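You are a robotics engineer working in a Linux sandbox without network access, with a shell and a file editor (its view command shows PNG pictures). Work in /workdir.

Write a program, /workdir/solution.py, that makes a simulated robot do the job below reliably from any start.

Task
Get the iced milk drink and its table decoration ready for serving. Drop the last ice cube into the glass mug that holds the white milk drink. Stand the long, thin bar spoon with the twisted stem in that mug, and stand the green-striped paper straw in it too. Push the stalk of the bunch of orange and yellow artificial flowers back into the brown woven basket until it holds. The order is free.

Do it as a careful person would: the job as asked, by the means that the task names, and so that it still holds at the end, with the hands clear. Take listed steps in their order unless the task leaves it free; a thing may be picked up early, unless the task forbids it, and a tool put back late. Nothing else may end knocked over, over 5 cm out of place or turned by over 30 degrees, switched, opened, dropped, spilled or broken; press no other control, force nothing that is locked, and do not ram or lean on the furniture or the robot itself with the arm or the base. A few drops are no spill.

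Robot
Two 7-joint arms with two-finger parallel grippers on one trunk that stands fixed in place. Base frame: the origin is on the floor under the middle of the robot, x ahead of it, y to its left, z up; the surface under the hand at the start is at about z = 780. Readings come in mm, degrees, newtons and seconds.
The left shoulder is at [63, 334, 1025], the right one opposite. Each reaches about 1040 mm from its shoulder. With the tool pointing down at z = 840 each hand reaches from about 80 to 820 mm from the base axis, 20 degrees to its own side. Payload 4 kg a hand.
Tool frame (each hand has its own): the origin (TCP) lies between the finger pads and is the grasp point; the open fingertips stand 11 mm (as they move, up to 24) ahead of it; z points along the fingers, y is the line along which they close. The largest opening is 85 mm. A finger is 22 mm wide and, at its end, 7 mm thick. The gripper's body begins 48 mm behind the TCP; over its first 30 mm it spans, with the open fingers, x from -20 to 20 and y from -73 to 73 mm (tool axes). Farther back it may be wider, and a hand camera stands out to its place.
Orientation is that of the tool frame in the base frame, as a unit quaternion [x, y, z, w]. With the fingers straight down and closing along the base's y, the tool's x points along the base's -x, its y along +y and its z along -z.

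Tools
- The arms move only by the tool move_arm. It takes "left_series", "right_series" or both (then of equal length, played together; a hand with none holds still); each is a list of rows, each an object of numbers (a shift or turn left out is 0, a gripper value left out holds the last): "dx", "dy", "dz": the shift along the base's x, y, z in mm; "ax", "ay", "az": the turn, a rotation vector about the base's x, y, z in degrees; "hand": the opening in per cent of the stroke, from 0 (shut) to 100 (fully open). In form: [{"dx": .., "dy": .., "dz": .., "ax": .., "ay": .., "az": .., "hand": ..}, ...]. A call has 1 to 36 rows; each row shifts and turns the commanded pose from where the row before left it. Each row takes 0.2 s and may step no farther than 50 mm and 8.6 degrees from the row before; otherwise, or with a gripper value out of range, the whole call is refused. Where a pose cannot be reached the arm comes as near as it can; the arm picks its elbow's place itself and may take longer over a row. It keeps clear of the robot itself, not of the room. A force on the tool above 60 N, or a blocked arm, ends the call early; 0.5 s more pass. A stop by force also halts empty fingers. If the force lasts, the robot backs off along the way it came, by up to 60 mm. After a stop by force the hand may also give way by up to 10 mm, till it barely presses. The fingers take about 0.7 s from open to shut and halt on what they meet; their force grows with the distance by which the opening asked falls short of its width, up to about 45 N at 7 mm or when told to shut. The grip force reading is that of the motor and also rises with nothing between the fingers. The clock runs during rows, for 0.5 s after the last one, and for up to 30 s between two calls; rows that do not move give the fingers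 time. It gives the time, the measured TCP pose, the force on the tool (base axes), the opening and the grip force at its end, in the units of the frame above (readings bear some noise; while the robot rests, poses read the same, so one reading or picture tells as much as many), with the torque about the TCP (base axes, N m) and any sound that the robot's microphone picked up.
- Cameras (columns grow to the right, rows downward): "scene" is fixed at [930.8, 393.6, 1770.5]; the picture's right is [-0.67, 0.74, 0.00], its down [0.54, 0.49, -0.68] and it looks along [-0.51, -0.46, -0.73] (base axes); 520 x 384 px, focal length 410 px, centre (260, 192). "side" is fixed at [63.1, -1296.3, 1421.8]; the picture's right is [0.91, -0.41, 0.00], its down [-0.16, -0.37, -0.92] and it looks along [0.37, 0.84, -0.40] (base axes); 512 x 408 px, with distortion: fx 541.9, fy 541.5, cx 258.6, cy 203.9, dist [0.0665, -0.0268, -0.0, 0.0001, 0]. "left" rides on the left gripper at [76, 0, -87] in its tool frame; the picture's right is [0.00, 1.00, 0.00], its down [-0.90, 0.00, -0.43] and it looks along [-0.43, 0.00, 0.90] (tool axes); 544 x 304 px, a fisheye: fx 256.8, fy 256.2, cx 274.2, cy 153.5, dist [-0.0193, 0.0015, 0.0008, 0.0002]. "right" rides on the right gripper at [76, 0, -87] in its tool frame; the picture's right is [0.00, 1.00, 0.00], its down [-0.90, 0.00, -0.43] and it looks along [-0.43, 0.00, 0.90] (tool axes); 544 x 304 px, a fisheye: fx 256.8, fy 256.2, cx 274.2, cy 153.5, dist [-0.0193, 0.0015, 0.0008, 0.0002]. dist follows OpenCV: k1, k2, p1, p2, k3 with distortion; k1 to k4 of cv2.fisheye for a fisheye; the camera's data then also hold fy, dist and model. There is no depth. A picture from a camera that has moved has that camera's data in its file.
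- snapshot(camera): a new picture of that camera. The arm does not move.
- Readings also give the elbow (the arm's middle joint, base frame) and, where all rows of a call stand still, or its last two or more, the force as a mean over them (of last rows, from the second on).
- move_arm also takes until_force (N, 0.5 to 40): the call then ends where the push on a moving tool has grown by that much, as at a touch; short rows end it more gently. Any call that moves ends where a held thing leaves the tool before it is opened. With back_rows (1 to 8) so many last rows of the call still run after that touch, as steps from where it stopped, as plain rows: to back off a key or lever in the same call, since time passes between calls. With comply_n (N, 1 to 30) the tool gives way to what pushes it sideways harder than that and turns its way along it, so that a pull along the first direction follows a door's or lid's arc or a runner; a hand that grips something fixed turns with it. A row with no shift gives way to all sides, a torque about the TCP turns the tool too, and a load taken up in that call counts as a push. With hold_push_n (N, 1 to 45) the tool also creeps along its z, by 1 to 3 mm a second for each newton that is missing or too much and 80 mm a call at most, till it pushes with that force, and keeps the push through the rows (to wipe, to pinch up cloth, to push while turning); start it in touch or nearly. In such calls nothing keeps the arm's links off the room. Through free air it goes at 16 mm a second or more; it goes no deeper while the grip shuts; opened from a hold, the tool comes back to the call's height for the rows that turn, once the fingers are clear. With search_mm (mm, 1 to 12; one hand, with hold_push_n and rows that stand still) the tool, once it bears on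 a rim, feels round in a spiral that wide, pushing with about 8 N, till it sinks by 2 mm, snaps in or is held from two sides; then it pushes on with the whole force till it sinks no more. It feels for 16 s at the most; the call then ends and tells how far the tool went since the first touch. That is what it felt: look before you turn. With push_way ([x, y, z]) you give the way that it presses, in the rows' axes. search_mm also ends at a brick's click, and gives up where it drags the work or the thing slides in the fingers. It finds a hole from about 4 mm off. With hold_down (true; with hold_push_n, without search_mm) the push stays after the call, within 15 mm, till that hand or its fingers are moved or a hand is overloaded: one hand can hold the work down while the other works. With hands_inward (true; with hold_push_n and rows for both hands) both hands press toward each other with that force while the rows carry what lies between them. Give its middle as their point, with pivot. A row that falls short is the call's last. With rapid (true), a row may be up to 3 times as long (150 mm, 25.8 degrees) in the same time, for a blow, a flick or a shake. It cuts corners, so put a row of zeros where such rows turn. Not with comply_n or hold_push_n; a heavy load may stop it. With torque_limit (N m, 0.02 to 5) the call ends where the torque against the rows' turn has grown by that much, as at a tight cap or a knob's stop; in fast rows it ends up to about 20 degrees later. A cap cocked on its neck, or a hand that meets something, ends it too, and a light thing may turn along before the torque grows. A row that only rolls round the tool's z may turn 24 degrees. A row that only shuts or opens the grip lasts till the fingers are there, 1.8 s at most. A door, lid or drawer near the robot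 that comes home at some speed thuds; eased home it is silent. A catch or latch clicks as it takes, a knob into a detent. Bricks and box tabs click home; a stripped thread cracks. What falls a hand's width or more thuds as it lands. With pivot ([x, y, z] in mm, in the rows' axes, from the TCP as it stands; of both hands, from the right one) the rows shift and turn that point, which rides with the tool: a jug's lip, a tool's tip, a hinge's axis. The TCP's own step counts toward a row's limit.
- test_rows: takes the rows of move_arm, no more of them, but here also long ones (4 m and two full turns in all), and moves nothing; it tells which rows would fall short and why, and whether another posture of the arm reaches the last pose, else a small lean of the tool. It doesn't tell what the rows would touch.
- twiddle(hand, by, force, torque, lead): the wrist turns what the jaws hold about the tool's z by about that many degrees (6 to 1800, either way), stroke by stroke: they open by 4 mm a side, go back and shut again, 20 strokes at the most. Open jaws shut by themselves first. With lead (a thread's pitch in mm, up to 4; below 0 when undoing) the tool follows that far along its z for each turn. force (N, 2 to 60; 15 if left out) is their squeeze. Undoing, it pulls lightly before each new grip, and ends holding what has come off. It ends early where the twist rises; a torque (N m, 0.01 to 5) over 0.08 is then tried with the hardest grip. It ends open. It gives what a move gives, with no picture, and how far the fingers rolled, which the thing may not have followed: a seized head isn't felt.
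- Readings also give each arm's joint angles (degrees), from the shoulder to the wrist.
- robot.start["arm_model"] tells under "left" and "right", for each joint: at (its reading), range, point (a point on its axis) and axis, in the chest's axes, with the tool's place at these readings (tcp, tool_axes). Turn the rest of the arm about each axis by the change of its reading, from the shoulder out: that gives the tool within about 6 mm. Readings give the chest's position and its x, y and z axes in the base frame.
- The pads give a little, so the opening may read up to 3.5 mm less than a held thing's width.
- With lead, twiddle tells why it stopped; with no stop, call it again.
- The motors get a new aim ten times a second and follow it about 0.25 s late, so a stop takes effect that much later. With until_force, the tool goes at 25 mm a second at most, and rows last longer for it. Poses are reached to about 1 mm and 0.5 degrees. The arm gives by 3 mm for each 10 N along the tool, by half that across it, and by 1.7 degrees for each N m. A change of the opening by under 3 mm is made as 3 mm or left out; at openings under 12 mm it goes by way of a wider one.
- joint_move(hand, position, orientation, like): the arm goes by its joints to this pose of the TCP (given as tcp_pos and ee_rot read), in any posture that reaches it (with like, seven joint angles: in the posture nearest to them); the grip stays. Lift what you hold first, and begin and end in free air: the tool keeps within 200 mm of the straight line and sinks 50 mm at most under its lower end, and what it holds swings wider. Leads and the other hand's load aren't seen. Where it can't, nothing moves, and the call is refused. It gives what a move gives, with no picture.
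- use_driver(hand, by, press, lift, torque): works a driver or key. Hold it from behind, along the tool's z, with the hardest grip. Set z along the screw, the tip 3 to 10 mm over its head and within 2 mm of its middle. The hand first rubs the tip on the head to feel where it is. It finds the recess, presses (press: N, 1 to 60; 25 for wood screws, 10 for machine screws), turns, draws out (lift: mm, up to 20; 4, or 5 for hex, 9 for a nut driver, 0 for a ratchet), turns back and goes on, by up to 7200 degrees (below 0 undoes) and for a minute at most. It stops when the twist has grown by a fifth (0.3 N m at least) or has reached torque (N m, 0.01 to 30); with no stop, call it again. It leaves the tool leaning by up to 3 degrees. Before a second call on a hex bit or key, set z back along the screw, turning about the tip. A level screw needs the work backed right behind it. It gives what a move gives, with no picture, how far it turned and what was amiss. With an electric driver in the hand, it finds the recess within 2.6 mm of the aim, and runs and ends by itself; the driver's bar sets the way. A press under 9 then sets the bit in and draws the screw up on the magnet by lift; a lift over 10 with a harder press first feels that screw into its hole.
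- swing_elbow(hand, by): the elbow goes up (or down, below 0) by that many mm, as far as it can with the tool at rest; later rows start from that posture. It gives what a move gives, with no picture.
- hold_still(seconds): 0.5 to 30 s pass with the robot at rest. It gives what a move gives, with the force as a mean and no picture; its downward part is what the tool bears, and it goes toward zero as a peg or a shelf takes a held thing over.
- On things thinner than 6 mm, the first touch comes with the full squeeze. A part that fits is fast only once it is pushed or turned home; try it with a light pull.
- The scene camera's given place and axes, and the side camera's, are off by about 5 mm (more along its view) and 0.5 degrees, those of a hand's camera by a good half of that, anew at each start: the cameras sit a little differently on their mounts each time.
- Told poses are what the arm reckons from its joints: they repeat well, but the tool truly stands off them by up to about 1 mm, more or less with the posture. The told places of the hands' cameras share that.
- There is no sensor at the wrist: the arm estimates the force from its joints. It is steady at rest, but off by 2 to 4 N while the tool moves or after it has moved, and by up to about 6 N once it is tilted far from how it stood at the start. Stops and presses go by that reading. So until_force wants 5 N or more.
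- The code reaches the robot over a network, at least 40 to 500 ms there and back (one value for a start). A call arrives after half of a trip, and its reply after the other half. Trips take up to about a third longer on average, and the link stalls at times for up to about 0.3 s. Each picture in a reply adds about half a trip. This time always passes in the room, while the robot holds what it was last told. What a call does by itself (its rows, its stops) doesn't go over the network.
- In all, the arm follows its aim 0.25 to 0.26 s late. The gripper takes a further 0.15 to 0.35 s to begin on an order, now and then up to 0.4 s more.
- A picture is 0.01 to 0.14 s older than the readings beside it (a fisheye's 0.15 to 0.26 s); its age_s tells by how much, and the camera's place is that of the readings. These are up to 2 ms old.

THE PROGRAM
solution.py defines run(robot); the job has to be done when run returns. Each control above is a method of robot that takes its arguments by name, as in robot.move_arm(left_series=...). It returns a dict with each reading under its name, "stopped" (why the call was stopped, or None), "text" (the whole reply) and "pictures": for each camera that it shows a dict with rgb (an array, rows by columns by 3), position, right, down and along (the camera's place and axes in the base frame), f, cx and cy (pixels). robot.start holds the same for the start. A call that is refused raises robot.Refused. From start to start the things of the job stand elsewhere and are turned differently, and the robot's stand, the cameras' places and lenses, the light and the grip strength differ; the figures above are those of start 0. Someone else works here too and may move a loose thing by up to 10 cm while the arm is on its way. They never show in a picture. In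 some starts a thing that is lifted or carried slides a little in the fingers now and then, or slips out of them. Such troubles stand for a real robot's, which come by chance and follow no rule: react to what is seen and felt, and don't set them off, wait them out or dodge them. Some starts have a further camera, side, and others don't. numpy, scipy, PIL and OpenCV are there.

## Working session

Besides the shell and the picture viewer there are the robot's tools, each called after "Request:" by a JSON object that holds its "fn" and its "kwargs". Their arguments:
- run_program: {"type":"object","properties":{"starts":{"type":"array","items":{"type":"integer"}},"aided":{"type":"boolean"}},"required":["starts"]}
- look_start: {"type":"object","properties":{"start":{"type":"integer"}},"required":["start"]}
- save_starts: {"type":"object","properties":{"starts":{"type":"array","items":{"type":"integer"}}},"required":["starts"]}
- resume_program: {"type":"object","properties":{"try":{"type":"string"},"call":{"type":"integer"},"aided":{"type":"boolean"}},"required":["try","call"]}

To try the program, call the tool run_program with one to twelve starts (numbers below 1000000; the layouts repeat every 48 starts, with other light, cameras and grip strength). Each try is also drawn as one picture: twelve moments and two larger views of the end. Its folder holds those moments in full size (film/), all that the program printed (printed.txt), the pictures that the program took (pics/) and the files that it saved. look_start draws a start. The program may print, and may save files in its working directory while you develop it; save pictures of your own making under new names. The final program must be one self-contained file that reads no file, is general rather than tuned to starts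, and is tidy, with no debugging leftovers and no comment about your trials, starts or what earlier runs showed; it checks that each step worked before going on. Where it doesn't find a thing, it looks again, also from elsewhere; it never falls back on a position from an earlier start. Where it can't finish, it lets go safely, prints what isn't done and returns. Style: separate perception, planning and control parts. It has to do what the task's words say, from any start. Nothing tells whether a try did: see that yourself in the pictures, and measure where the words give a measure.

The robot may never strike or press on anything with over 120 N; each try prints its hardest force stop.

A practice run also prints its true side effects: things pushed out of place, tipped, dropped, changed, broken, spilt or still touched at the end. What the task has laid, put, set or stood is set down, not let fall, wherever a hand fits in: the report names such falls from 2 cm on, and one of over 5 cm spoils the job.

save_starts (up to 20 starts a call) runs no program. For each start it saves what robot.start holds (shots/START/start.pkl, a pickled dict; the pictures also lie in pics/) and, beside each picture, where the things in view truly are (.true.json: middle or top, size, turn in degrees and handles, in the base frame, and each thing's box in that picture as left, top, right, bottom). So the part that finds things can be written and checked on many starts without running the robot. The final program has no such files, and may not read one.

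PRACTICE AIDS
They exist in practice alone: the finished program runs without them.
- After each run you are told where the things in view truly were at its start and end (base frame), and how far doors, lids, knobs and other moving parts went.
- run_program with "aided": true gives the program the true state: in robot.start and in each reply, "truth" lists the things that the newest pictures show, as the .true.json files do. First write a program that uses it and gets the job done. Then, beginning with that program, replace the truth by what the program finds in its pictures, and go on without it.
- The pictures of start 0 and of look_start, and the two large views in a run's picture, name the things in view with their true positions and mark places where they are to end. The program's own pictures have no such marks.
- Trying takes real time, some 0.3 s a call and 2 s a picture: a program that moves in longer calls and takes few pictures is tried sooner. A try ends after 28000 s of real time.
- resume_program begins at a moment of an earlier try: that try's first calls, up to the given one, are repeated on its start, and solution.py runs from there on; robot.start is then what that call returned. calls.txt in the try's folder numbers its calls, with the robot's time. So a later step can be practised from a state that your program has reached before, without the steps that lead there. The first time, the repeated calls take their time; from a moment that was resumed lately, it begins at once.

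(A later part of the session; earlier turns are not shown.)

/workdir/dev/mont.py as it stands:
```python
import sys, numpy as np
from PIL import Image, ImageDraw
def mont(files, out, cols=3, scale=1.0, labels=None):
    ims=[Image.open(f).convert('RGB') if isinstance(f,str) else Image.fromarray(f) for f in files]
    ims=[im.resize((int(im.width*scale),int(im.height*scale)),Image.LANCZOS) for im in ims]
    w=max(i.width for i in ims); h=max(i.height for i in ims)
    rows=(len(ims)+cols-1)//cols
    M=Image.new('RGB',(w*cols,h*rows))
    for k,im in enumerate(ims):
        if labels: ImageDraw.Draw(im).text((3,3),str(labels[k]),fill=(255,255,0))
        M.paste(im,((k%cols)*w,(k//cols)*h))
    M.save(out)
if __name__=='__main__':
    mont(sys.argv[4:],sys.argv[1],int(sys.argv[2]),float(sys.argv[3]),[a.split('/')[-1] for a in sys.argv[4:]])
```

View /workdir/tmp/m.png

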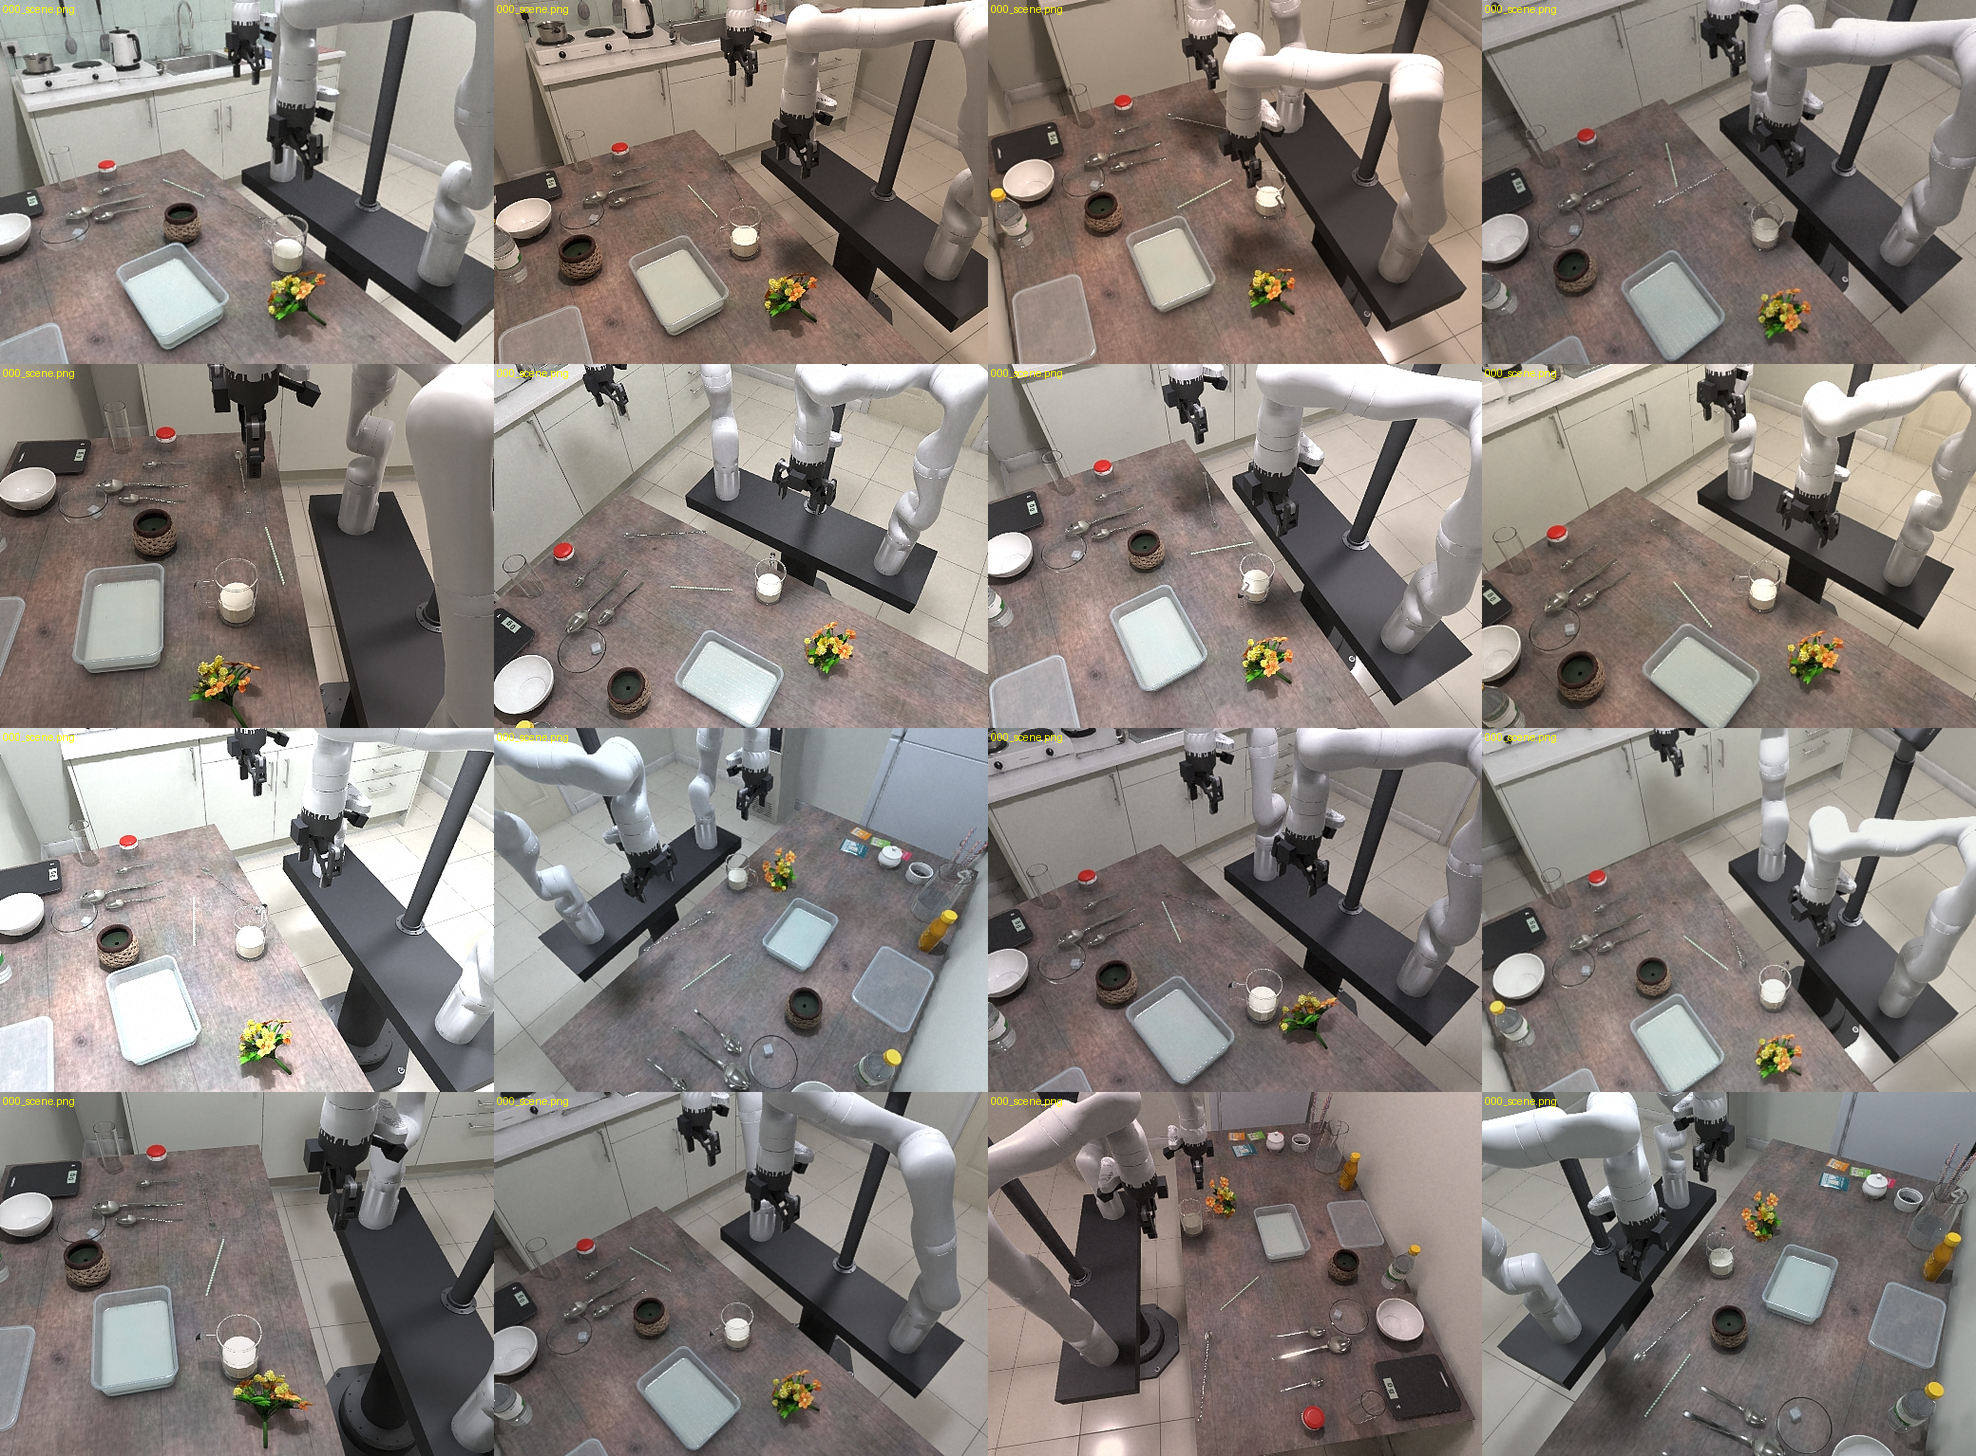

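View /workdir/tmp/m2.png

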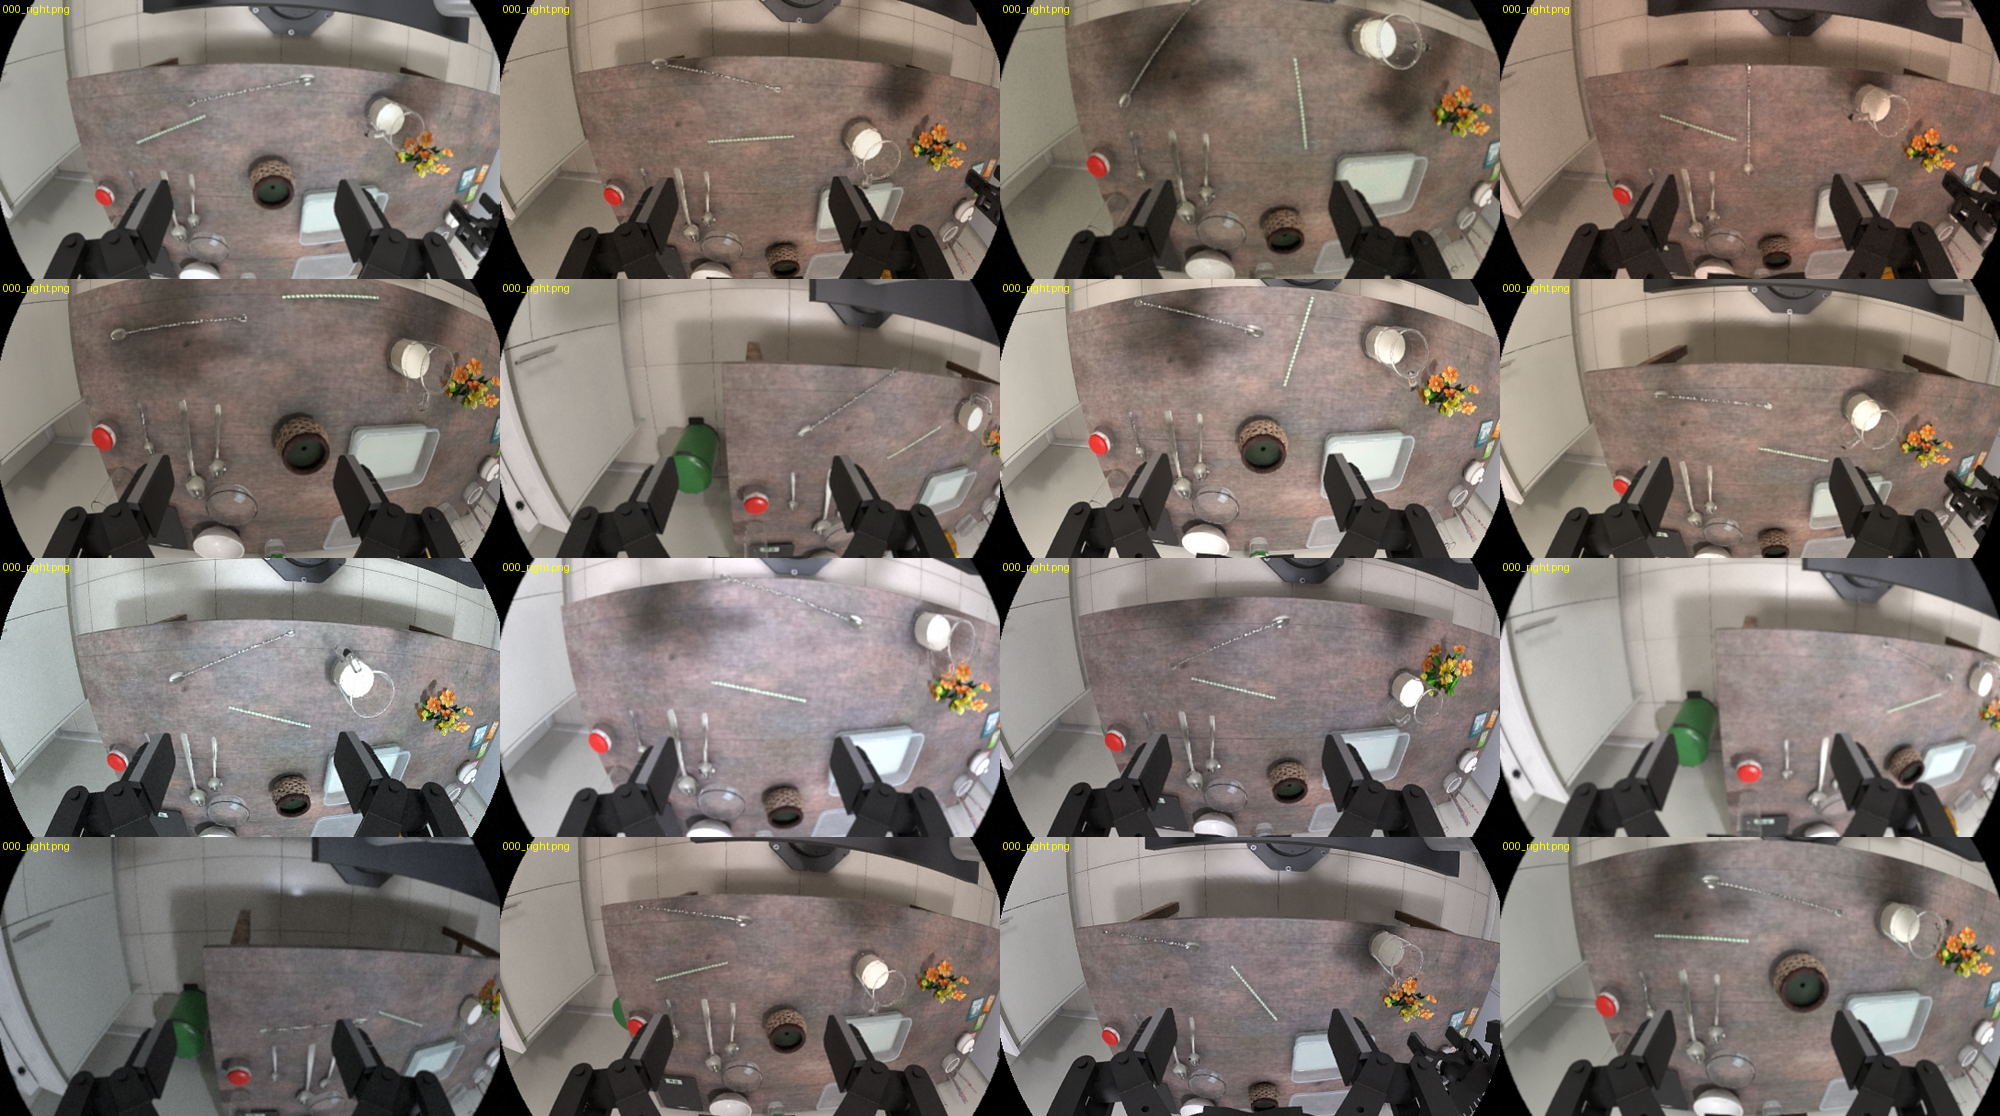

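```bash
cd /workdir; cat > dev/base0.py <<'E'
import math, pickle, time
import numpy as np, cv2
from scipy.spatial.transform import Rotation as Rot

def unit(v):
    v=np.asarray(v,float); return v/np.linalg.norm(v)
def frame(z,x):
    z=unit(z); x=np.asarray(x,float); x=unit(x-z*(x@z)); return np.column_stack([x,np.cross(z,x),z])
CAM=np.array([76.,0,-87])
class Rig:
    def __init__(s,robot):
        s.r=robot; s.last=robot.start; s.n=0; s.log=[]
        s.cmd={h:s.pose(h) for h in ('left','right')}
    def pose(s,h):
        return np.array(s.last[h+'_tcp_pos']), Rot.from_quat(s.last[h+'_ee_rot']).as_matrix()
    def rows(s,h,p,R,step=45,ang=8,hand=None):
        p0,R0=s.pose(h)
        d=np.asarray(p)-p0; a=Rot.from_matrix(R@R0.T).as_rotvec(degrees=True)
        n=max(1,math.ceil(np.linalg.norm(d)/step),math.ceil(np.linalg.norm(a)/ang))
        row=dict(dx=d[0]/n,dy=d[1]/n,dz=d[2]/n,ax=a[0]/n,ay=a[1]/n,az=a[2]/n)
        row={k:float(v) for k,v in row.items()}
        if hand is not None: row['hand']=hand
        return [dict(row) for _ in range(n)]
    def show(s,h,tag=''):
        L=s.last
        print(tag,h,L['clock'],L[h+'_tcp_pos'],'q',L[h+'_joint angles'],'F',L[h+'_wrist_force'],'w',L[h+'_width'],L[h+'_grip_force'],L['stopped'])
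    def go(s,h,p,R,step=45,ang=8,hand=None,**kw):
        rows=s.rows(h,p,R,step,ang,hand)
        while rows:
            s.last=s.r.move_arm(**{h+'_series':rows[:36]},**kw); rows=rows[36:]
            if s.last['stopped']: break
        s.show(h,'go err %.1f'%np.linalg.norm(s.pose(h)[0]-p))
        return s.last
    def jm(s,h,p,R,like=None):
        kw=dict(like=list(map(float,like))) if like is not None else {}
        s.last=s.r.joint_move(hand=h,position=[float(v) for v in p],orientation=[float(v) for v in Rot.from_matrix(R).as_quat()],**kw)
        s.show(h,'jm')
    def snap(s,c,tag=''):
        r=s.r.snapshot(camera=c)
        s.log.append((tag,c,r))
        return r
    def save(s):
        pickle.dump(s.log,open('log.pkl','wb'))
def truth(r):
    T={}
    t=r.get('truth')
    for x in (t['things'] if isinstance(t,dict) else t):
        if 'centre' in x: T[x['name']]=x
        else: T[x['name']+'_top']=x
    return T
def cam_pose(eye,target,xdir):
    """tool pose with camera at eye looking at target"""
    a=unit(np.asarray(target,float)-eye)
    C=frame(a,xdir)
    t=math.atan2(.4304,.9026)
    R=C@Rot.from_rotvec([0,t,0]).as_matrix()
    return np.asarray(eye,float)-R@CAM,R
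E
cat > dev/e1.py <<'E'
def run(robot):
    g=Rig(robot)
    print(robot.start['truth'])
    print([m for m in dir(robot) if not m.startswith('__')])
    import os,sys; print(os.getcwd(), sys.version, os.listdir('.'), os.cpu_count())
    T=truth(robot.start)
    D=frame([0,0,-1],[-1,0,0])
    f=np.array(T['artificial flower bunch']['centre'])
    r=g.go('left',[f[0],f[1],1100],D); print(r['text']); print(list(r), list(r['pictures']))
    r=g.snap('left','f0'); print(r['text']); print(list(r))
    tgt=f+[0,20,-15]
    for k,(eye,x) in enumerate([(f+[0,0,260],[-1,0,0]),(f+[0,120,220],[-1,0,0]),(f+[0,220,150],[-1,0,0]),(f+[-150,100,200],[-1,0,0]),(f+[120,150,200],[-1,0,0])]):
        p,R=cam_pose(eye,tgt,x); g.go('left',p,R); g.snap('left','f%d'%(k+1))
    g.go('left',[400,350,1150],D)
    i=np.array(T['ice cube']['centre']); b=np.array(T['woven flower basket']['centre'])
    for k,(eye,t) in enumerate([(i+[-150,0,330],i),(i+[-100,0,220],i),(b+[-80,0,300],b),(b+[-50,0,240],b)]):
        p,R=cam_pose(eye,t,[-1,0,0]); g.go('right',p,R); g.snap('right','i%d'%k)
    for n in ['glass mug','paper straw','bar spoon']:
        t=np.array(T[n]['centre'])
        p,R=cam_pose(t+[-30,0,300 if n=='glass mug' else 220],t,[-1,0,0]); 
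        g.go('right',[p[0],p[1],1100],R)
        g.go('right',p,R); g.snap('right',n)
        g.go('right',[p[0],p[1],1100],R)
    g.save()
E
cat dev/base0.py dev/e1.py > solution.py
```

```text
(no output)
```

Request:
{"fn": "run_program", "kwargs": {"starts": [0], "aided": true}}

```text
start 0: the program ran to its end; ended at 38 s after 33 calls; force stops 0; side effects: none; picture: runs/004_start0/film.png
truly, at the start (base frame, mm): ice cube middle [772.0, -374.0, 796.0], turned 143.0 degrees; glass mug middle [364.0, -48.0, 846.0], turned 153.0 degrees; bar spoon middle [327.0, -378.0, 784.0], turned 113.0 degrees; glass mug top [385.0, -59.0, 791.0], turned 153.0 degrees; paper straw middle [485.0, -302.0, 783.0], turned -46.0 degrees; woven flower basket middle [783.0, -237.0, 826.0], turned 39.0 degrees; artificial flower bunch middle [428.0, 204.0, 836.0], turned -138.0 degrees; clear plastic tub middle [650.0, 0.0, 812.0], turned -88.0 degrees; coconut jelly middle [649.0, 0.0, 790.0]
truly, at the end (base frame, mm): ice cube middle [772.0, -374.0, 796.0], turned 143.0 degrees; glass mug middle [364.0, -48.0, 846.0], turned 153.0 degrees; bar spoon middle [327.0, -378.0, 784.0], turned 113.0 degrees; glass mug top [385.0, -59.0, 791.0], turned 153.0 degrees; paper straw middle [485.0, -302.0, 783.0], turned -46.0 degrees; woven flower basket middle [783.0, -237.0, 826.0], turned 39.0 degrees; artificial flower bunch middle [428.0, 204.0, 836.0], turned -138.0 degrees; spoon middle [620.0, -420.0, 789.0], turned -4.0 degrees
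truly, parts that move: dial turns from 0 (shut) to 355 (open) degrees: 0 at the start, 0 to 0 on the way, 0 at the end
stopped', 'text', 'taken', 'truth', 'pictures']
go err 0.8 left 3.1 [459.4, 211.8, 984.3] q [14.4, 36.9, -0.3, 71.4, -2.3, 97.5, 164.9] F [2.2, -0.5, 0.2] w 85.2 0.1 None
go err 1.0 left 4.8 [458.4, 280.5, 954.3] q [-28.2, 44.4, -40.8, 78.9, 2.6, 88.9, 175.3] F [1.3, -0.1, -1.1] w 85.2 0.1 None
go err 1.2 left 6.3 [459.5, 338.2, 914.1] q [-52.6, 75.4, -76.0, 75.0, 18.8, 94.6, 175.2] F [4.6, 1.6, -2.1] w 85.2 0.1 None
go err 0.8 left 8.3 [364.4, 277.9, 965.2] q [-76.7, 40.4, -100.8, 123.6, 31.0, 52.1, 140.5] F [2.8, 1.9, 1.9] w 85.2 0.0 None
go err 21.9 left 11.3 [506.6, 292.2, 941.1] q [-20.6, 67.0, -46.5, 46.9, 9.0, 117.6, 175.3] F [1.7, -0.3, -2.9] w 85.2 0.0 None
go err 1.0 left 13.4 [399.9, 350.9, 1149.7] q [-56.2, 8.7, -61.3, 82.7, 7.5, 92.6, 175.5] F [1.9, -0.9, -0.2] w 85.2 0.0 None
go err 0.4 right 16.1 [696.4, -373.7, 1037.4] q [163.3, -61.3, 103.9, 24.8, 65.0, 111.6, 170.9] F [-2.8, 0.8, 1.0] w 85.2 0.1 None
go err 0.5 right 17.5 [746.5, -374.2, 927.2] q [166.2, -71.4, 105.6, 20.6, 68.8, 103.2, 173.6] F [-2.3, 1.7, -1.6] w 85.2 0.0 None
go err 148.3 right 20.1 [747.0, -356.8, 940.4] q [171.8, -73.8, 81.2, 11.6, 95.1, 109.4, 176.2] F [-1.0, 1.0, 1.6] w 85.2 0.1 None
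go err 125.1 right 21.1 [746.6, -353.4, 940.5] q [171.7, -73.8, 81.1, 12.6, 94.9, 109.5, 175.3] F [-2.0, 0.8, -0.3] w 85.2 0.2 None
go err 22.4 right 24.8 [392.4, -62.0, 1093.8] q [175.5, -52.6, 85.1, 66.4, 36.8, 113.0, 103.5] F [-1.4, 1.2, 1.6] w 85.2 0.1 None
go err 1.0 right 25.9 [376.4, -48.9, 1038.0] q [174.8, -53.9, 89.8, 75.9, 35.4, 103.3, 102.8] F [-0.4, 0.8, 1.2] w 85.2 0.2 None
go err 30.4 right 27.1 [376.8, -50.5, 1069.7] q [175.3, -45.9, 98.9, 72.0, 27.1, 103.0, 110.1] F [-2.5, 2.3, -0.3] w 85.2 0.0 None
go err 0.9 right 29.1 [501.2, -302.8, 1099.8] q [152.7, -45.4, 106.7, 57.2, 34.5, 117.5, 148.4] F [-2.0, 1.0, -0.1] w 85.2 0.1 None
go err 2.1 right 30.8 [500.2, -300.5, 895.7] q [148.6, -56.6, 111.8, 83.1, 41.9, 90.1, 141.1] F [-0.6, 0.9, 0.6] w 85.2 0.1 None
go err 1.8 right 32.5 [500.8, -302.2, 1101.8] q [152.3, -44.9, 106.6, 57.7, 34.2, 116.9, 148.7] F [-1.9, 2.0, -1.2] w 85.2 0.1 None
go err 0.8 right 33.9 [343.1, -377.9, 1099.2] q [114.0, -30.7, 88.7, 90.6, 23.2, 106.2, 153.2] F [0.1, 2.9, 1.3] w 85.2 0.0 None
go err 0.4 right 35.7 [342.5, -378.2, 898.0] q [122.8, -44.9, 103.9, 114.2, 37.7, 77.8, 142.5] F [-2.5, 1.1, -1.2] w 85.2 0.1 None
go err 1.3 right 37.5 [344.0, -378.0, 1100.7] q [113.7, -30.8, 88.2, 90.4, 23.2, 106.3, 153.8] F [-1.0, 0.3, -0.8] w 85.2 0.0 None
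```

```bash
cd /workdir; ls -R runs | head -80 | tr '\n' ' '; head -c 3500 runs/004_start0/printed.txt | tail -c 2500; head -5 runs/004_start0/calls.txt | cut -c1-300; python3 - <<'E'
import pickle,sys
sys.path.insert(0,'dev')
from mont import mont
L=pickle.load(open('runs/004_start0/log.pkl','rb'))
print([(t,c) for t,c,r in L])
mont([r['pictures'][c]['rgb'] for t,c,r in L[1:7]],'tmp/m.png',2,1.75,[t for t,c,r in L[1:7]])
mont([r['pictures'][c]['rgb'] for t,c,r in L[7:]],'tmp/m2.png',2,1.75,[t for t,c,r in L[7:]])
E
```

```text
runs: 004_start0  runs/004_start0: calls.txt film film.png log.pkl pics printed.txt solution.py  runs/004_start0/film: 00_0s.png 01_6s.png 02_6s.png 03_11s.png 04_18s.png 05_18s.png 06_25s.png 07_25s.png 08_31s.png 09_38s.png 10_38s.png 11_38s.png  runs/004_start0/pics: 000_left.json 000_left.png 000_right.json 000_right.png 000_scene.json 000_scene.png 000_side.json 000_side.png 002_left.json 002_left.png 004_left.json 004_left.png 006_left.json 006_left.png 009_left.json 009_left.png 011_left.json 011_left.png 013_left.json 013_left.png 017_right.json 017_right.png 020_right.json 020_right.png 022_right.json 022_right.png 024_right.json 024_right.png 028_right.json 028_right.png 033_right.json 033_right.png 037_right.json 037_right.png ame': 'clear plastic tub', 'centre': [650.0, 0.0, 812.0], 'size': [251.0, 178.0, 64.0], 'yaw': -88.0, 'tilt': 0, 'foot_top_z': [780.0, 844.0]}, {'name': 'coconut jelly', 'centre': [649.0, 0.0, 790.0], 'corners': [[724.0, -103.0, 797.0], [715.0, 109.0, 797.0], [576.0, 103.0, 797.0], [585.0, -109.0, 797.0]], 'top_z': 797.0}]
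['Refused', '_answer', '_n', 'start']
/workdir/runs/004_start0 3.13.15 (main, Aug  5 2026, 12:25:43) [GCC 15.3.0] ['.link', 'solution.py', 'printed.txt', 'pics'] 2
go err 0.9 left 1.6 [427.5, 204.2, 1100.7] q [16.6, 10.3, -2.4, 85.0, 0.3, 84.6, 161.1] F [0.8, 0.0, 1.5] w 85.2 0.0 None
clock: 1.6
left_tcp_pos: [427.5, 204.2, 1100.7]
left_ee_rot: [0.0, 1.0, -0.002, 0.001]
left_wrist_force: [0.8, 0.0, 1.5]
left_wrist_torque: [0.02, 0.16, -0.03]
left_width: 85.2
left_grip_force: 0.0
left_joint angles: [16.6, 10.3, -2.4, 85.0, 0.3, 84.6, 161.1]
left_elbow: [133.0, 314.1, 1439.0]
right_tcp_pos: [349.0, -299.3, 1172.0]
right_ee_rot: [0.001, 1.0, 0.0, 0.0]
right_wrist_force: [-0.1, -0.5, -0.4]
right_wrist_torque: [0.06, 0.0, 0.01]
right_width: 85.2
right_grip_force: 0.0
right_joint angles: [111.4, -30.2, 61.1, 87.7, 27.3, 106.2, 134.2]
right_elbow: [143.9, -519.9, 1390.9]
left joints allow a turn about the tool's z of: [10.0, -360.0]
chest position: [0.0, 0.0, 1024.8]
chest axes: [[1.0, 0.0, 0.0], [0.0, 1.0, 0.0], [0.0, 0.0, 1.0]]
['stopped', 'text', 'clock', 'left_tcp_pos', 'left_ee_rot', 'left_wrist_force', 'left_wrist_torque', 'left_width', 'left_grip_force', 'left_joint angles', 'left_elbow', 'right_tcp_pos', 'right_ee_rot', 'right_wrist_force', 'right_wrist_torque', 'right_width', 'right_grip_force', 'right_joint angles', 'right_elbow', "left joints allow a turn about the tool's z of", 'chest position', 'chest axes', 'truth', 'pictures'] []
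taken
['stopped', 'text', 'taken', 'truth', 'pictures']
go err 0.8 left 3.1 [459.4, 211.8, 984.3] q [14.4, 36.9, -0.3, 71.4, -2.3, 97.5, 164.9] F [2.2, -0.5, 0.2] w 85.2 0.1 None
go err 1.0 left 4.8 [458.4, 280.5, 954.3] q [-28.2, 44.4, -40.8, 78.9, 2.6, 88.9, 175.3] F [1.3, -0.1, -1.1] w 85.2 0.1 None
go err 1.2 left 6.3 [459.5, 338.2, 914.1] q [-52.6, 75.4, -76.0, 75.0, 18.8, 94.6, 175.2] F [4.6, 1.6, -2.1] w 85.2 0.1 None
go err 0.8 left 8.3 [364.4, 277.9, 965.2] q [-76.7, 40.4, -100.8, 123.6, 31.0, 52.1, 140.5] F [2.8, 1.9, 1.9] w 85.2 0.0 None
go err 21.9 left 11.3 [506.6, 292.2, 941.1] q [-20.6, 67.0, -46.5, 46.9, 9.0, 117.6, 175.3] F [1.7, -0.3, -2.9] w 85.2 0.0 None
go err 1.0 left 13.4 [399.9, 31 1.6 s move_arm
2 1.7 s snapshot
3 3.1 s move_arm
4 3.2 s snapshot
5 4.8 s move_arm
[('f0', 'left'), ('f1', 'left'), ('f2', 'left'), ('f3', 'left'), ('f4', 'left'), ('f5', 'left'), ('i0', 'right'), ('i1', 'right'), ('i2', 'right'), ('i3', 'right'), ('glass mug', 'right'), ('paper straw', 'right'), ('bar spoon', 'right')]
```

View /workdir/tmp/m.png

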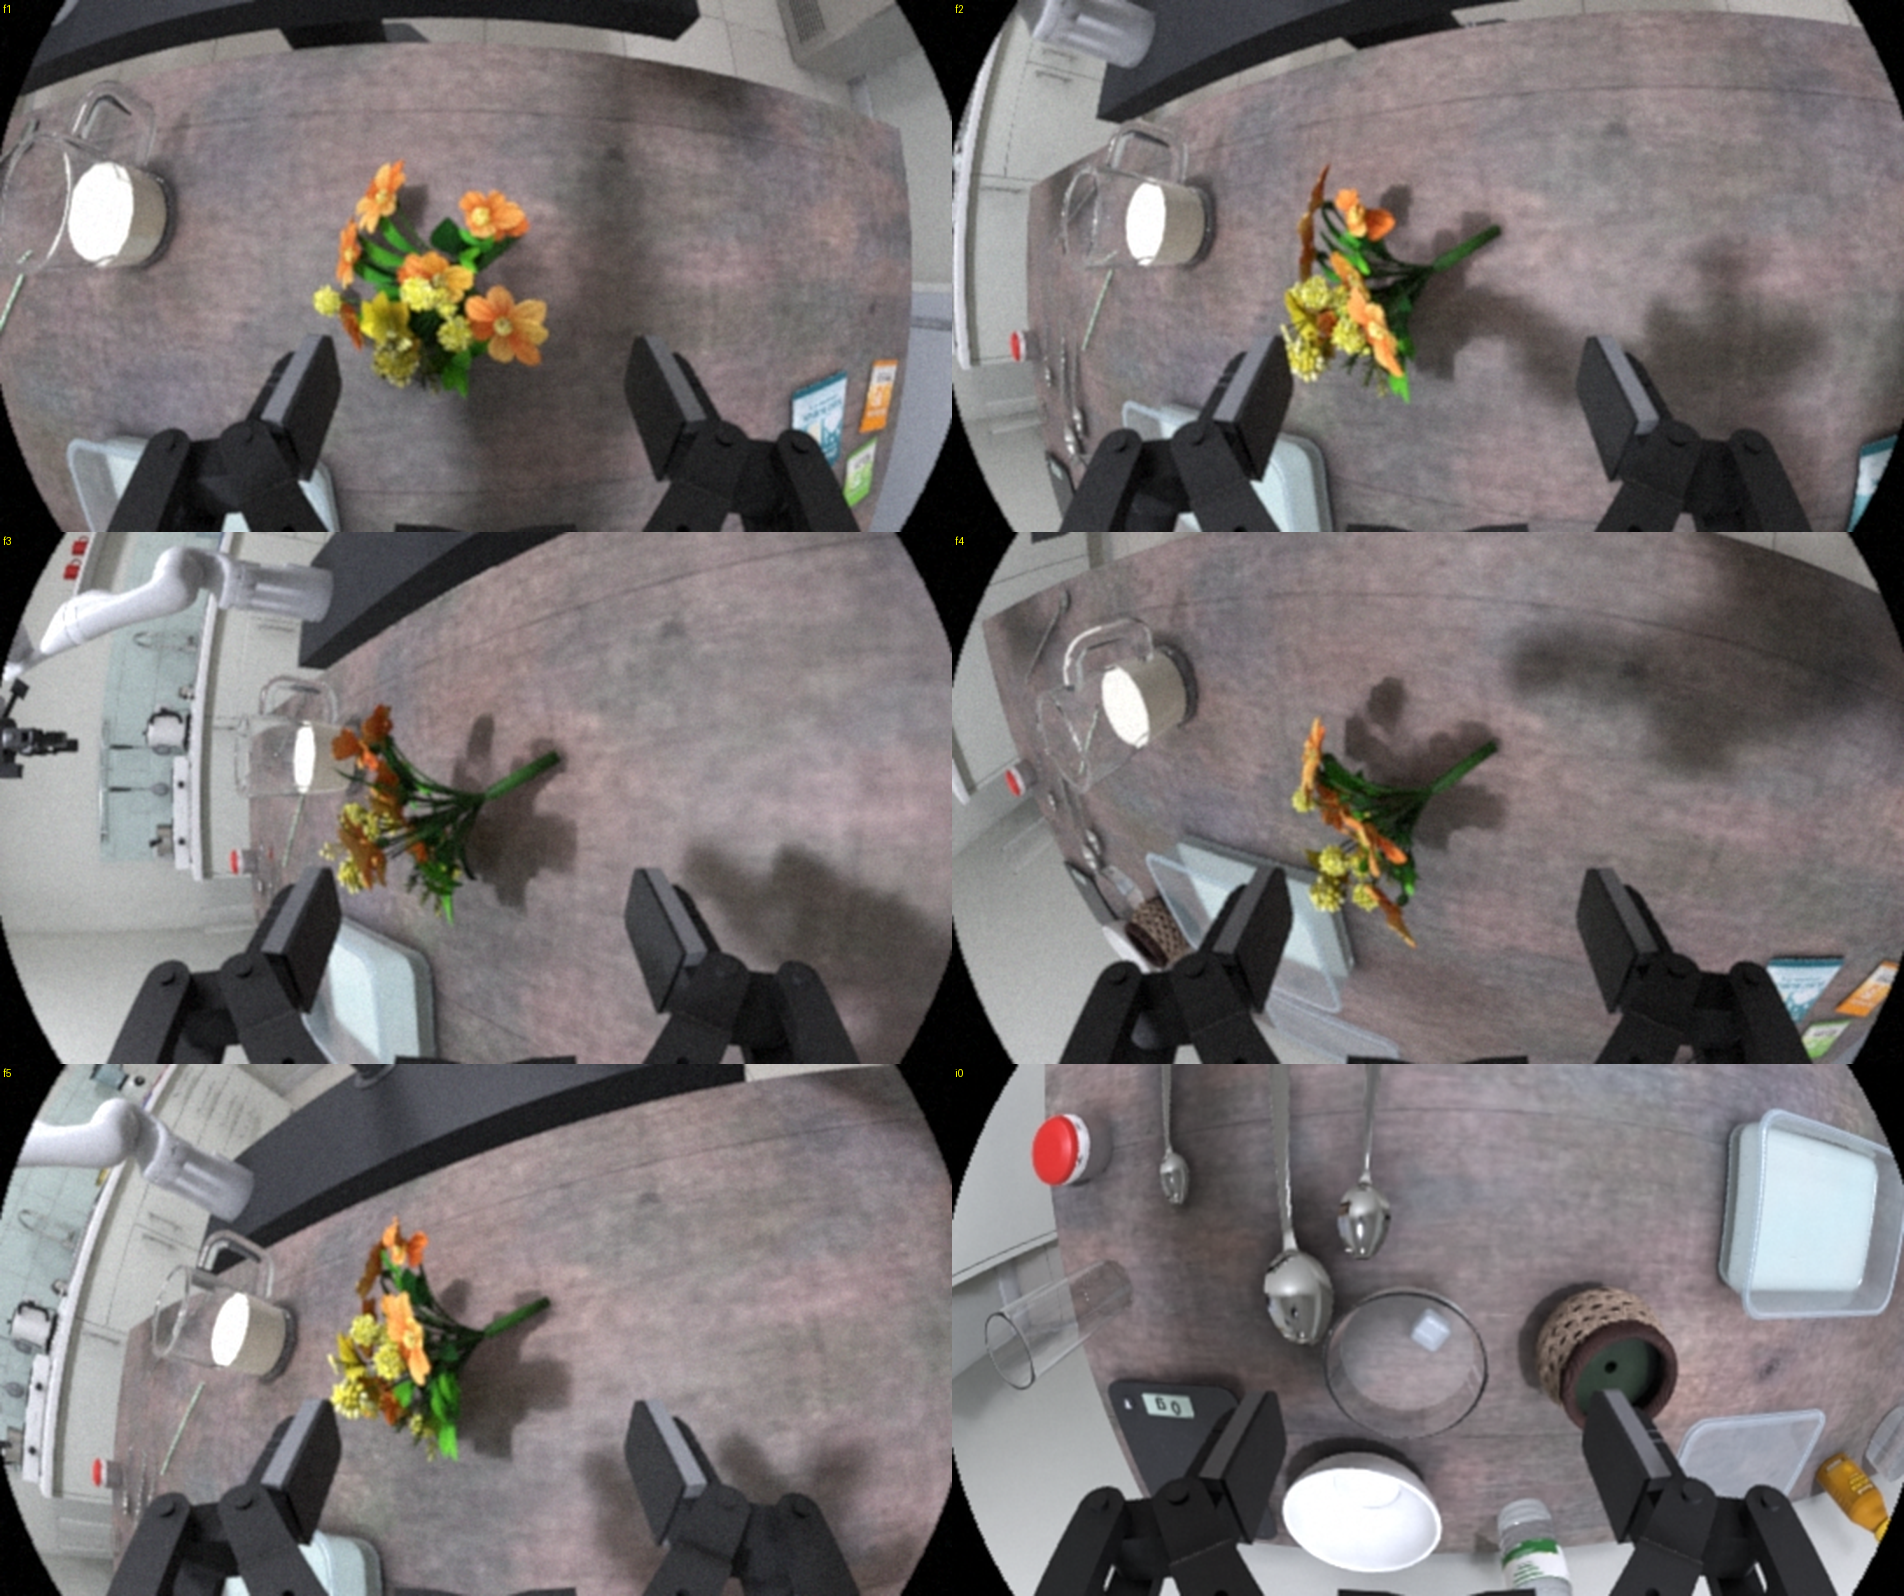

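View /workdir/tmp/m2.png

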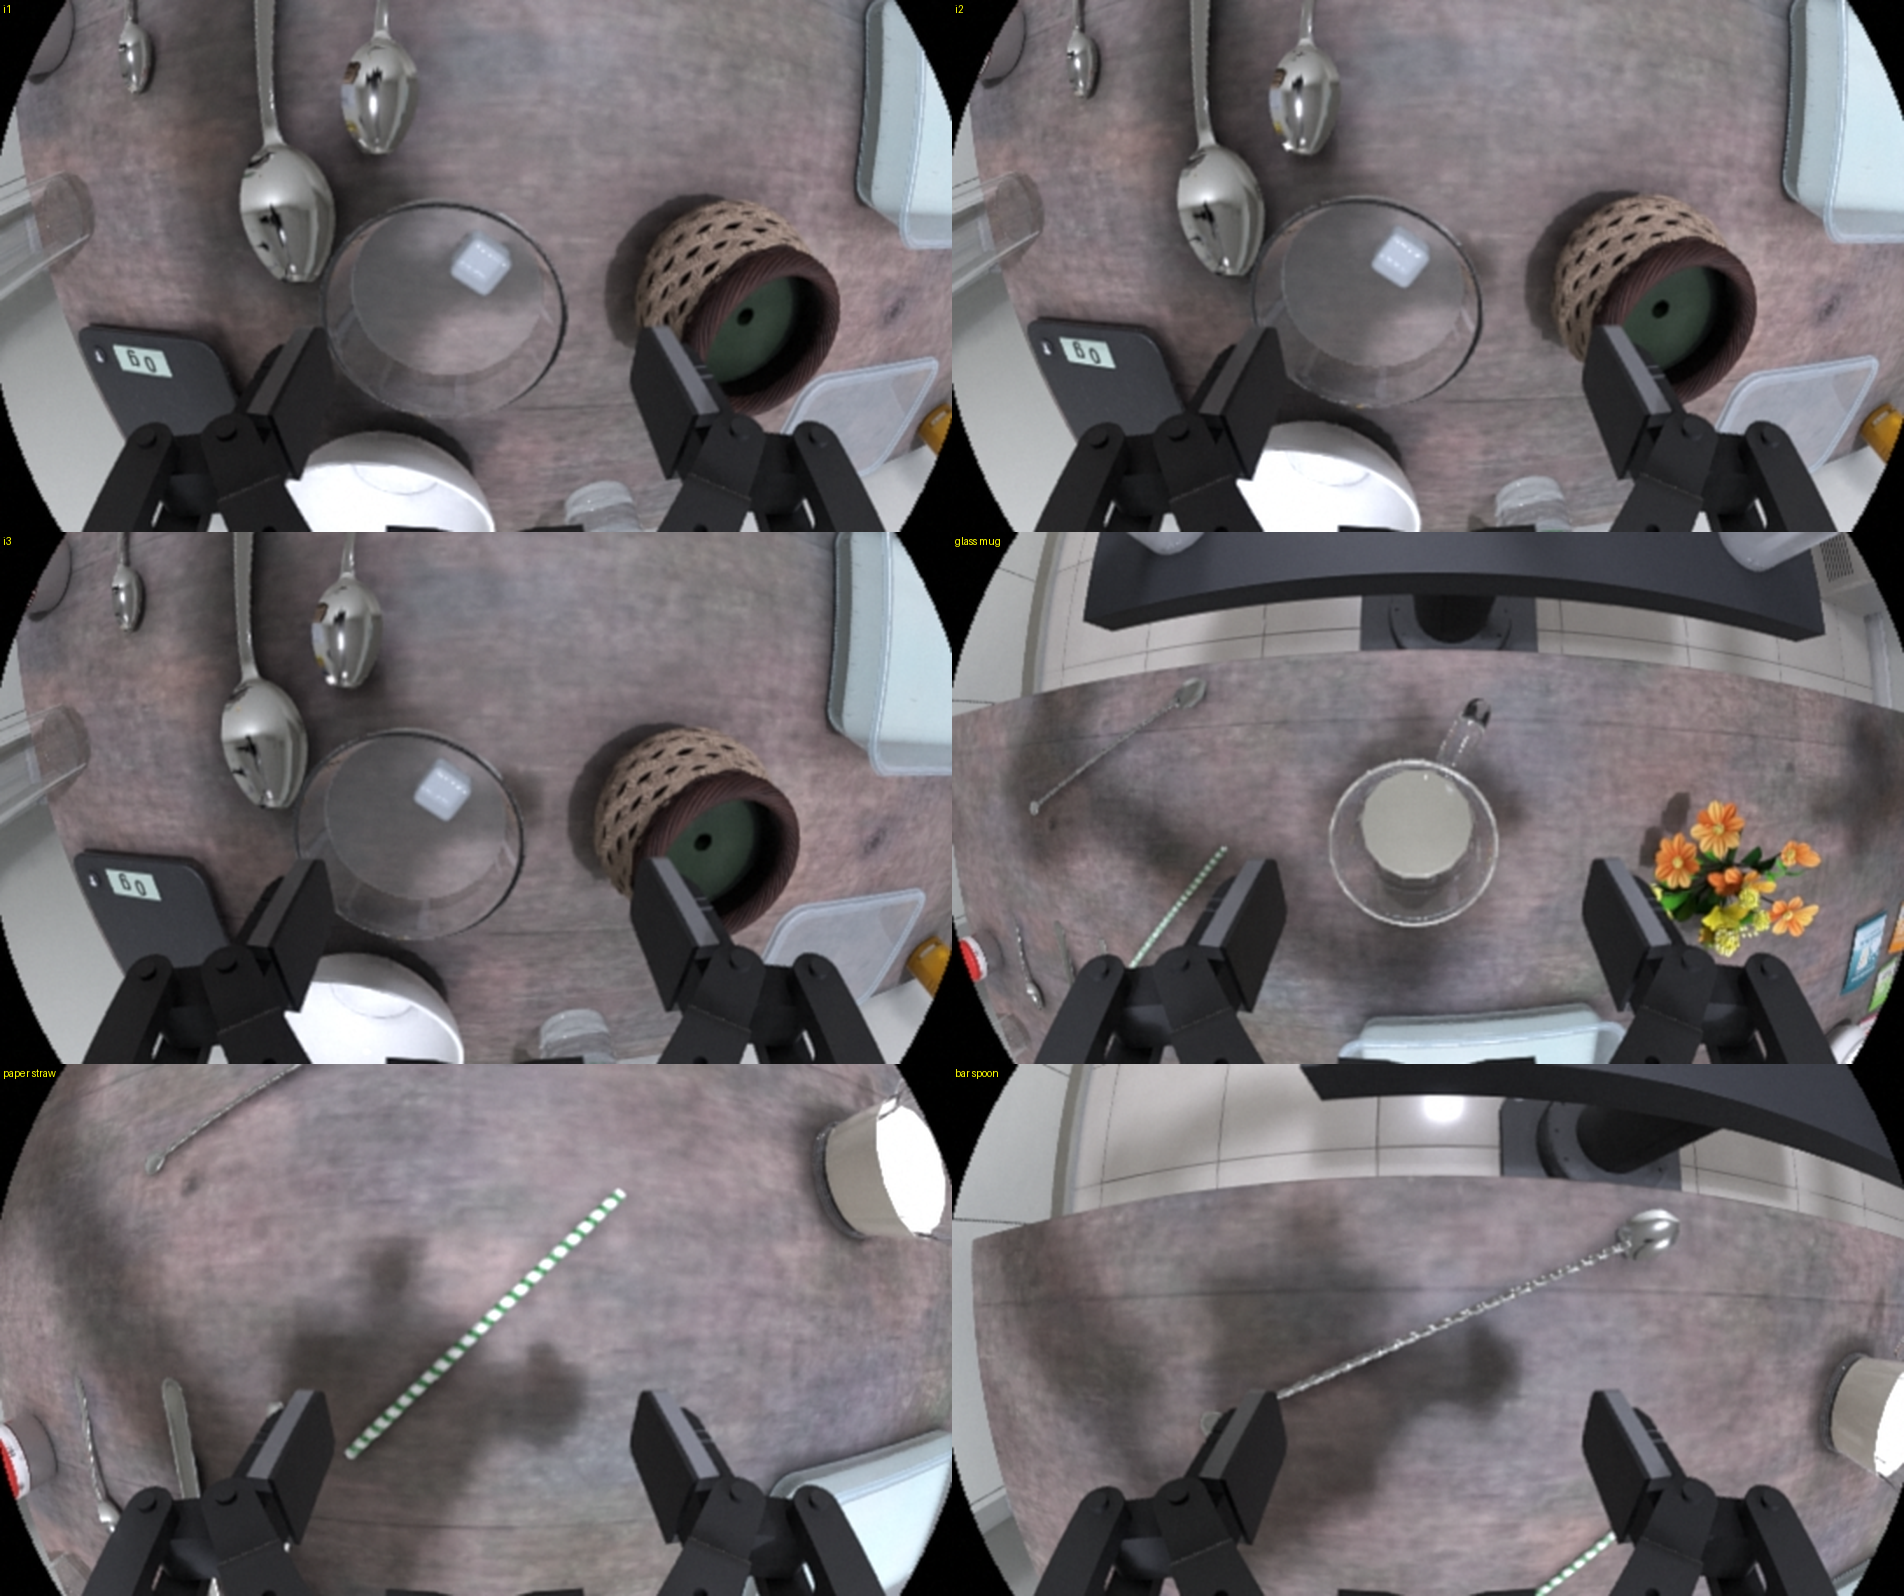

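```bash
cd /workdir; cat > dev/cam.py <<'E'
import numpy as np, cv2, json, pickle
from PIL import Image, ImageDraw
class View:
    def __init__(s,p):
        s.rgb=p['rgb']; s.c=np.array(p['position'],float)
        M=np.column_stack([p['right'],p['down'],p['along']]); U,_,Vt=np.linalg.svd(M); s.R=U@Vt
        s.f=np.array([p['f'],p.get('fy',p['f'])]); s.pp=np.array([p['cx'],p['cy']]); s.model=p.get('model'); s.k=np.array(p.get('dist',[0]*5),float)
    def project(s,P):
        Q=(np.asarray(P,float)-s.c)@s.R
        r=np.hypot(Q[...,0],Q[...,1])+1e-9
        if s.model=='fisheye':
            t=np.arctan2(r,Q[...,2]); t2=t*t; k=s.k
            d=t*(1+t2*(k[0]+t2*(k[1]+t2*(k[2]+t2*k[3]))))
        else:
            t=r/Q[...,2]; t2=t*t; d=t*(1+t2*(s.k[0]+t2*s.k[1]))
        return Q[...,:2]*(d/r)[...,None]*s.f+s.pp
    def ray(s,uv):
        m=(np.asarray(uv,float)-s.pp)/s.f; d=np.linalg.norm(m,axis=-1)+1e-12; t=d.copy(); k=s.k
        for _ in range(8):
            t2=t*t
            t=d/(1+t2*(k[0]+t2*(k[1]+t2*(k[2]+t2*k[3])))) if s.model=='fisheye' else d/(1+t2*(k[0]+t2*k[1]))
        if s.model!='fisheye': t=np.arctan(t)
        return np.concatenate([m*(np.sin(t)/d)[...,None],np.cos(t)[...,None]],-1)@s.R.T
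    def on(s,uv,z):
        r=s.ray(uv); return s.c+r*((z-s.c[2])/r[...,2])[...,None]
def tri(obs):
    A=np.zeros((3,3)); b=np.zeros(3)
    for v,uv in obs:
        r=v.ray(uv); M=np.eye(3)-np.outer(r,r); A+=M; b+=M@v.c
    P=np.linalg.solve(A,b); return P,[np.round(v.project(P)-uv,1) for v,uv in obs]
def crop(v,uv,r=50,sc=6,gamma=1.0,grid=True):
    x0,y0=int(uv[0]-r),int(uv[1]-r)
    a=((v.rgb/255.)**gamma*255).astype(np.uint8)
    im=Image.fromarray(a).crop((x0,y0,x0+2*r,y0+2*r)).resize((2*r*sc,2*r*sc),Image.BICUBIC)
    d=ImageDraw.Draw(im)
    if grid:
      for x in range((x0//10+1)*10,x0+2*r,10): d.line([((x-x0+.5)*sc,0),((x-x0+.5)*sc,6)],fill='yellow'); d.text(((x-x0)*sc-5,7),str(x),fill='yellow')
      for y in range((y0//10+1)*10,y0+2*r,10): d.line([(0,(y-y0+.5)*sc),(6,(y-y0+.5)*sc)],fill='yellow'); d.text((8,(y-y0)*sc-3),str(y),fill='yellow')
    return np.array(im)
E
python3 - <<'E'
import sys; sys.path.insert(0,'dev')
from cam import *; from mont import mont
L=pickle.load(open('runs/004_start0/log.pkl','rb'))
V={t:View(r['pictures'][c]) for t,c,r in L}
s=1.75
def P(x,y): return np.array([(x%952)/s-.2,(y%532)/s-.2])
tip,e=tri([(V['f2'],P(1499,230)),(V['f3'],P(558,758)),(V['f4'],P(1496,745)),(V['f5'],P(548,1302))]);print(tip,e)
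neck,e=tri([(V['f2'],P(1434,267)),(V['f3'],P(485,797)),(V['f4'],P(1431,788)),(V['f5'],P(486,1330))]);print(neck,e,np.linalg.norm(neck-tip),(neck-tip)/np.linalg.norm(neck-tip))
print('hole',tri([(V['i0'],P(1611,1366)),(V['i1'],P(745,316)),(V['i2'],P(1661,308)),(V['i3'],P(703,842))]))
print('ice',tri([(V['i0'],P(1431,1329)),(V['i1'],P(480,263)),(V['i2'],P(1400,256)),(V['i3'],P(443,790))]))
mont([crop(V['f3'],(250,150),75,5,.6),crop(V['f5'],(250,150),75,5,.6),crop(V['i1'],(420,170),75,5,.6),crop(V['i1'],(255,175),75,5,1)],'tmp/m.png',2)
E
```

```text
[402.65207003 253.73290568 784.92030737] [array([-0.7,  0.6]), array([ 1.1, -1.2]), array([-0.1,  0.7]), array([-0.2, -0.1])]
[425.34389408 221.79484752 813.52917971] [array([-0.8,  0. ]), array([ 1.2, -1.5]), array([0.9, 1. ]), array([-1.2,  0.6])] 48.51212234601308 [ 0.46775575 -0.65835211  0.58972626]
hole (array([ 777.12798236, -238.65465689,  843.1275701 ]), [array([ 0.6, -0.1]), array([0.7, 1. ]), array([-0.8, -0.3]), array([-0.8, -0.6])])
ice (array([ 771.84695569, -375.70217188,  786.98866236]), [array([0.4, 0.3]), array([-0.8,  0. ]), array([0.3, 0.1]), array([-0.1, -0.5])])
```

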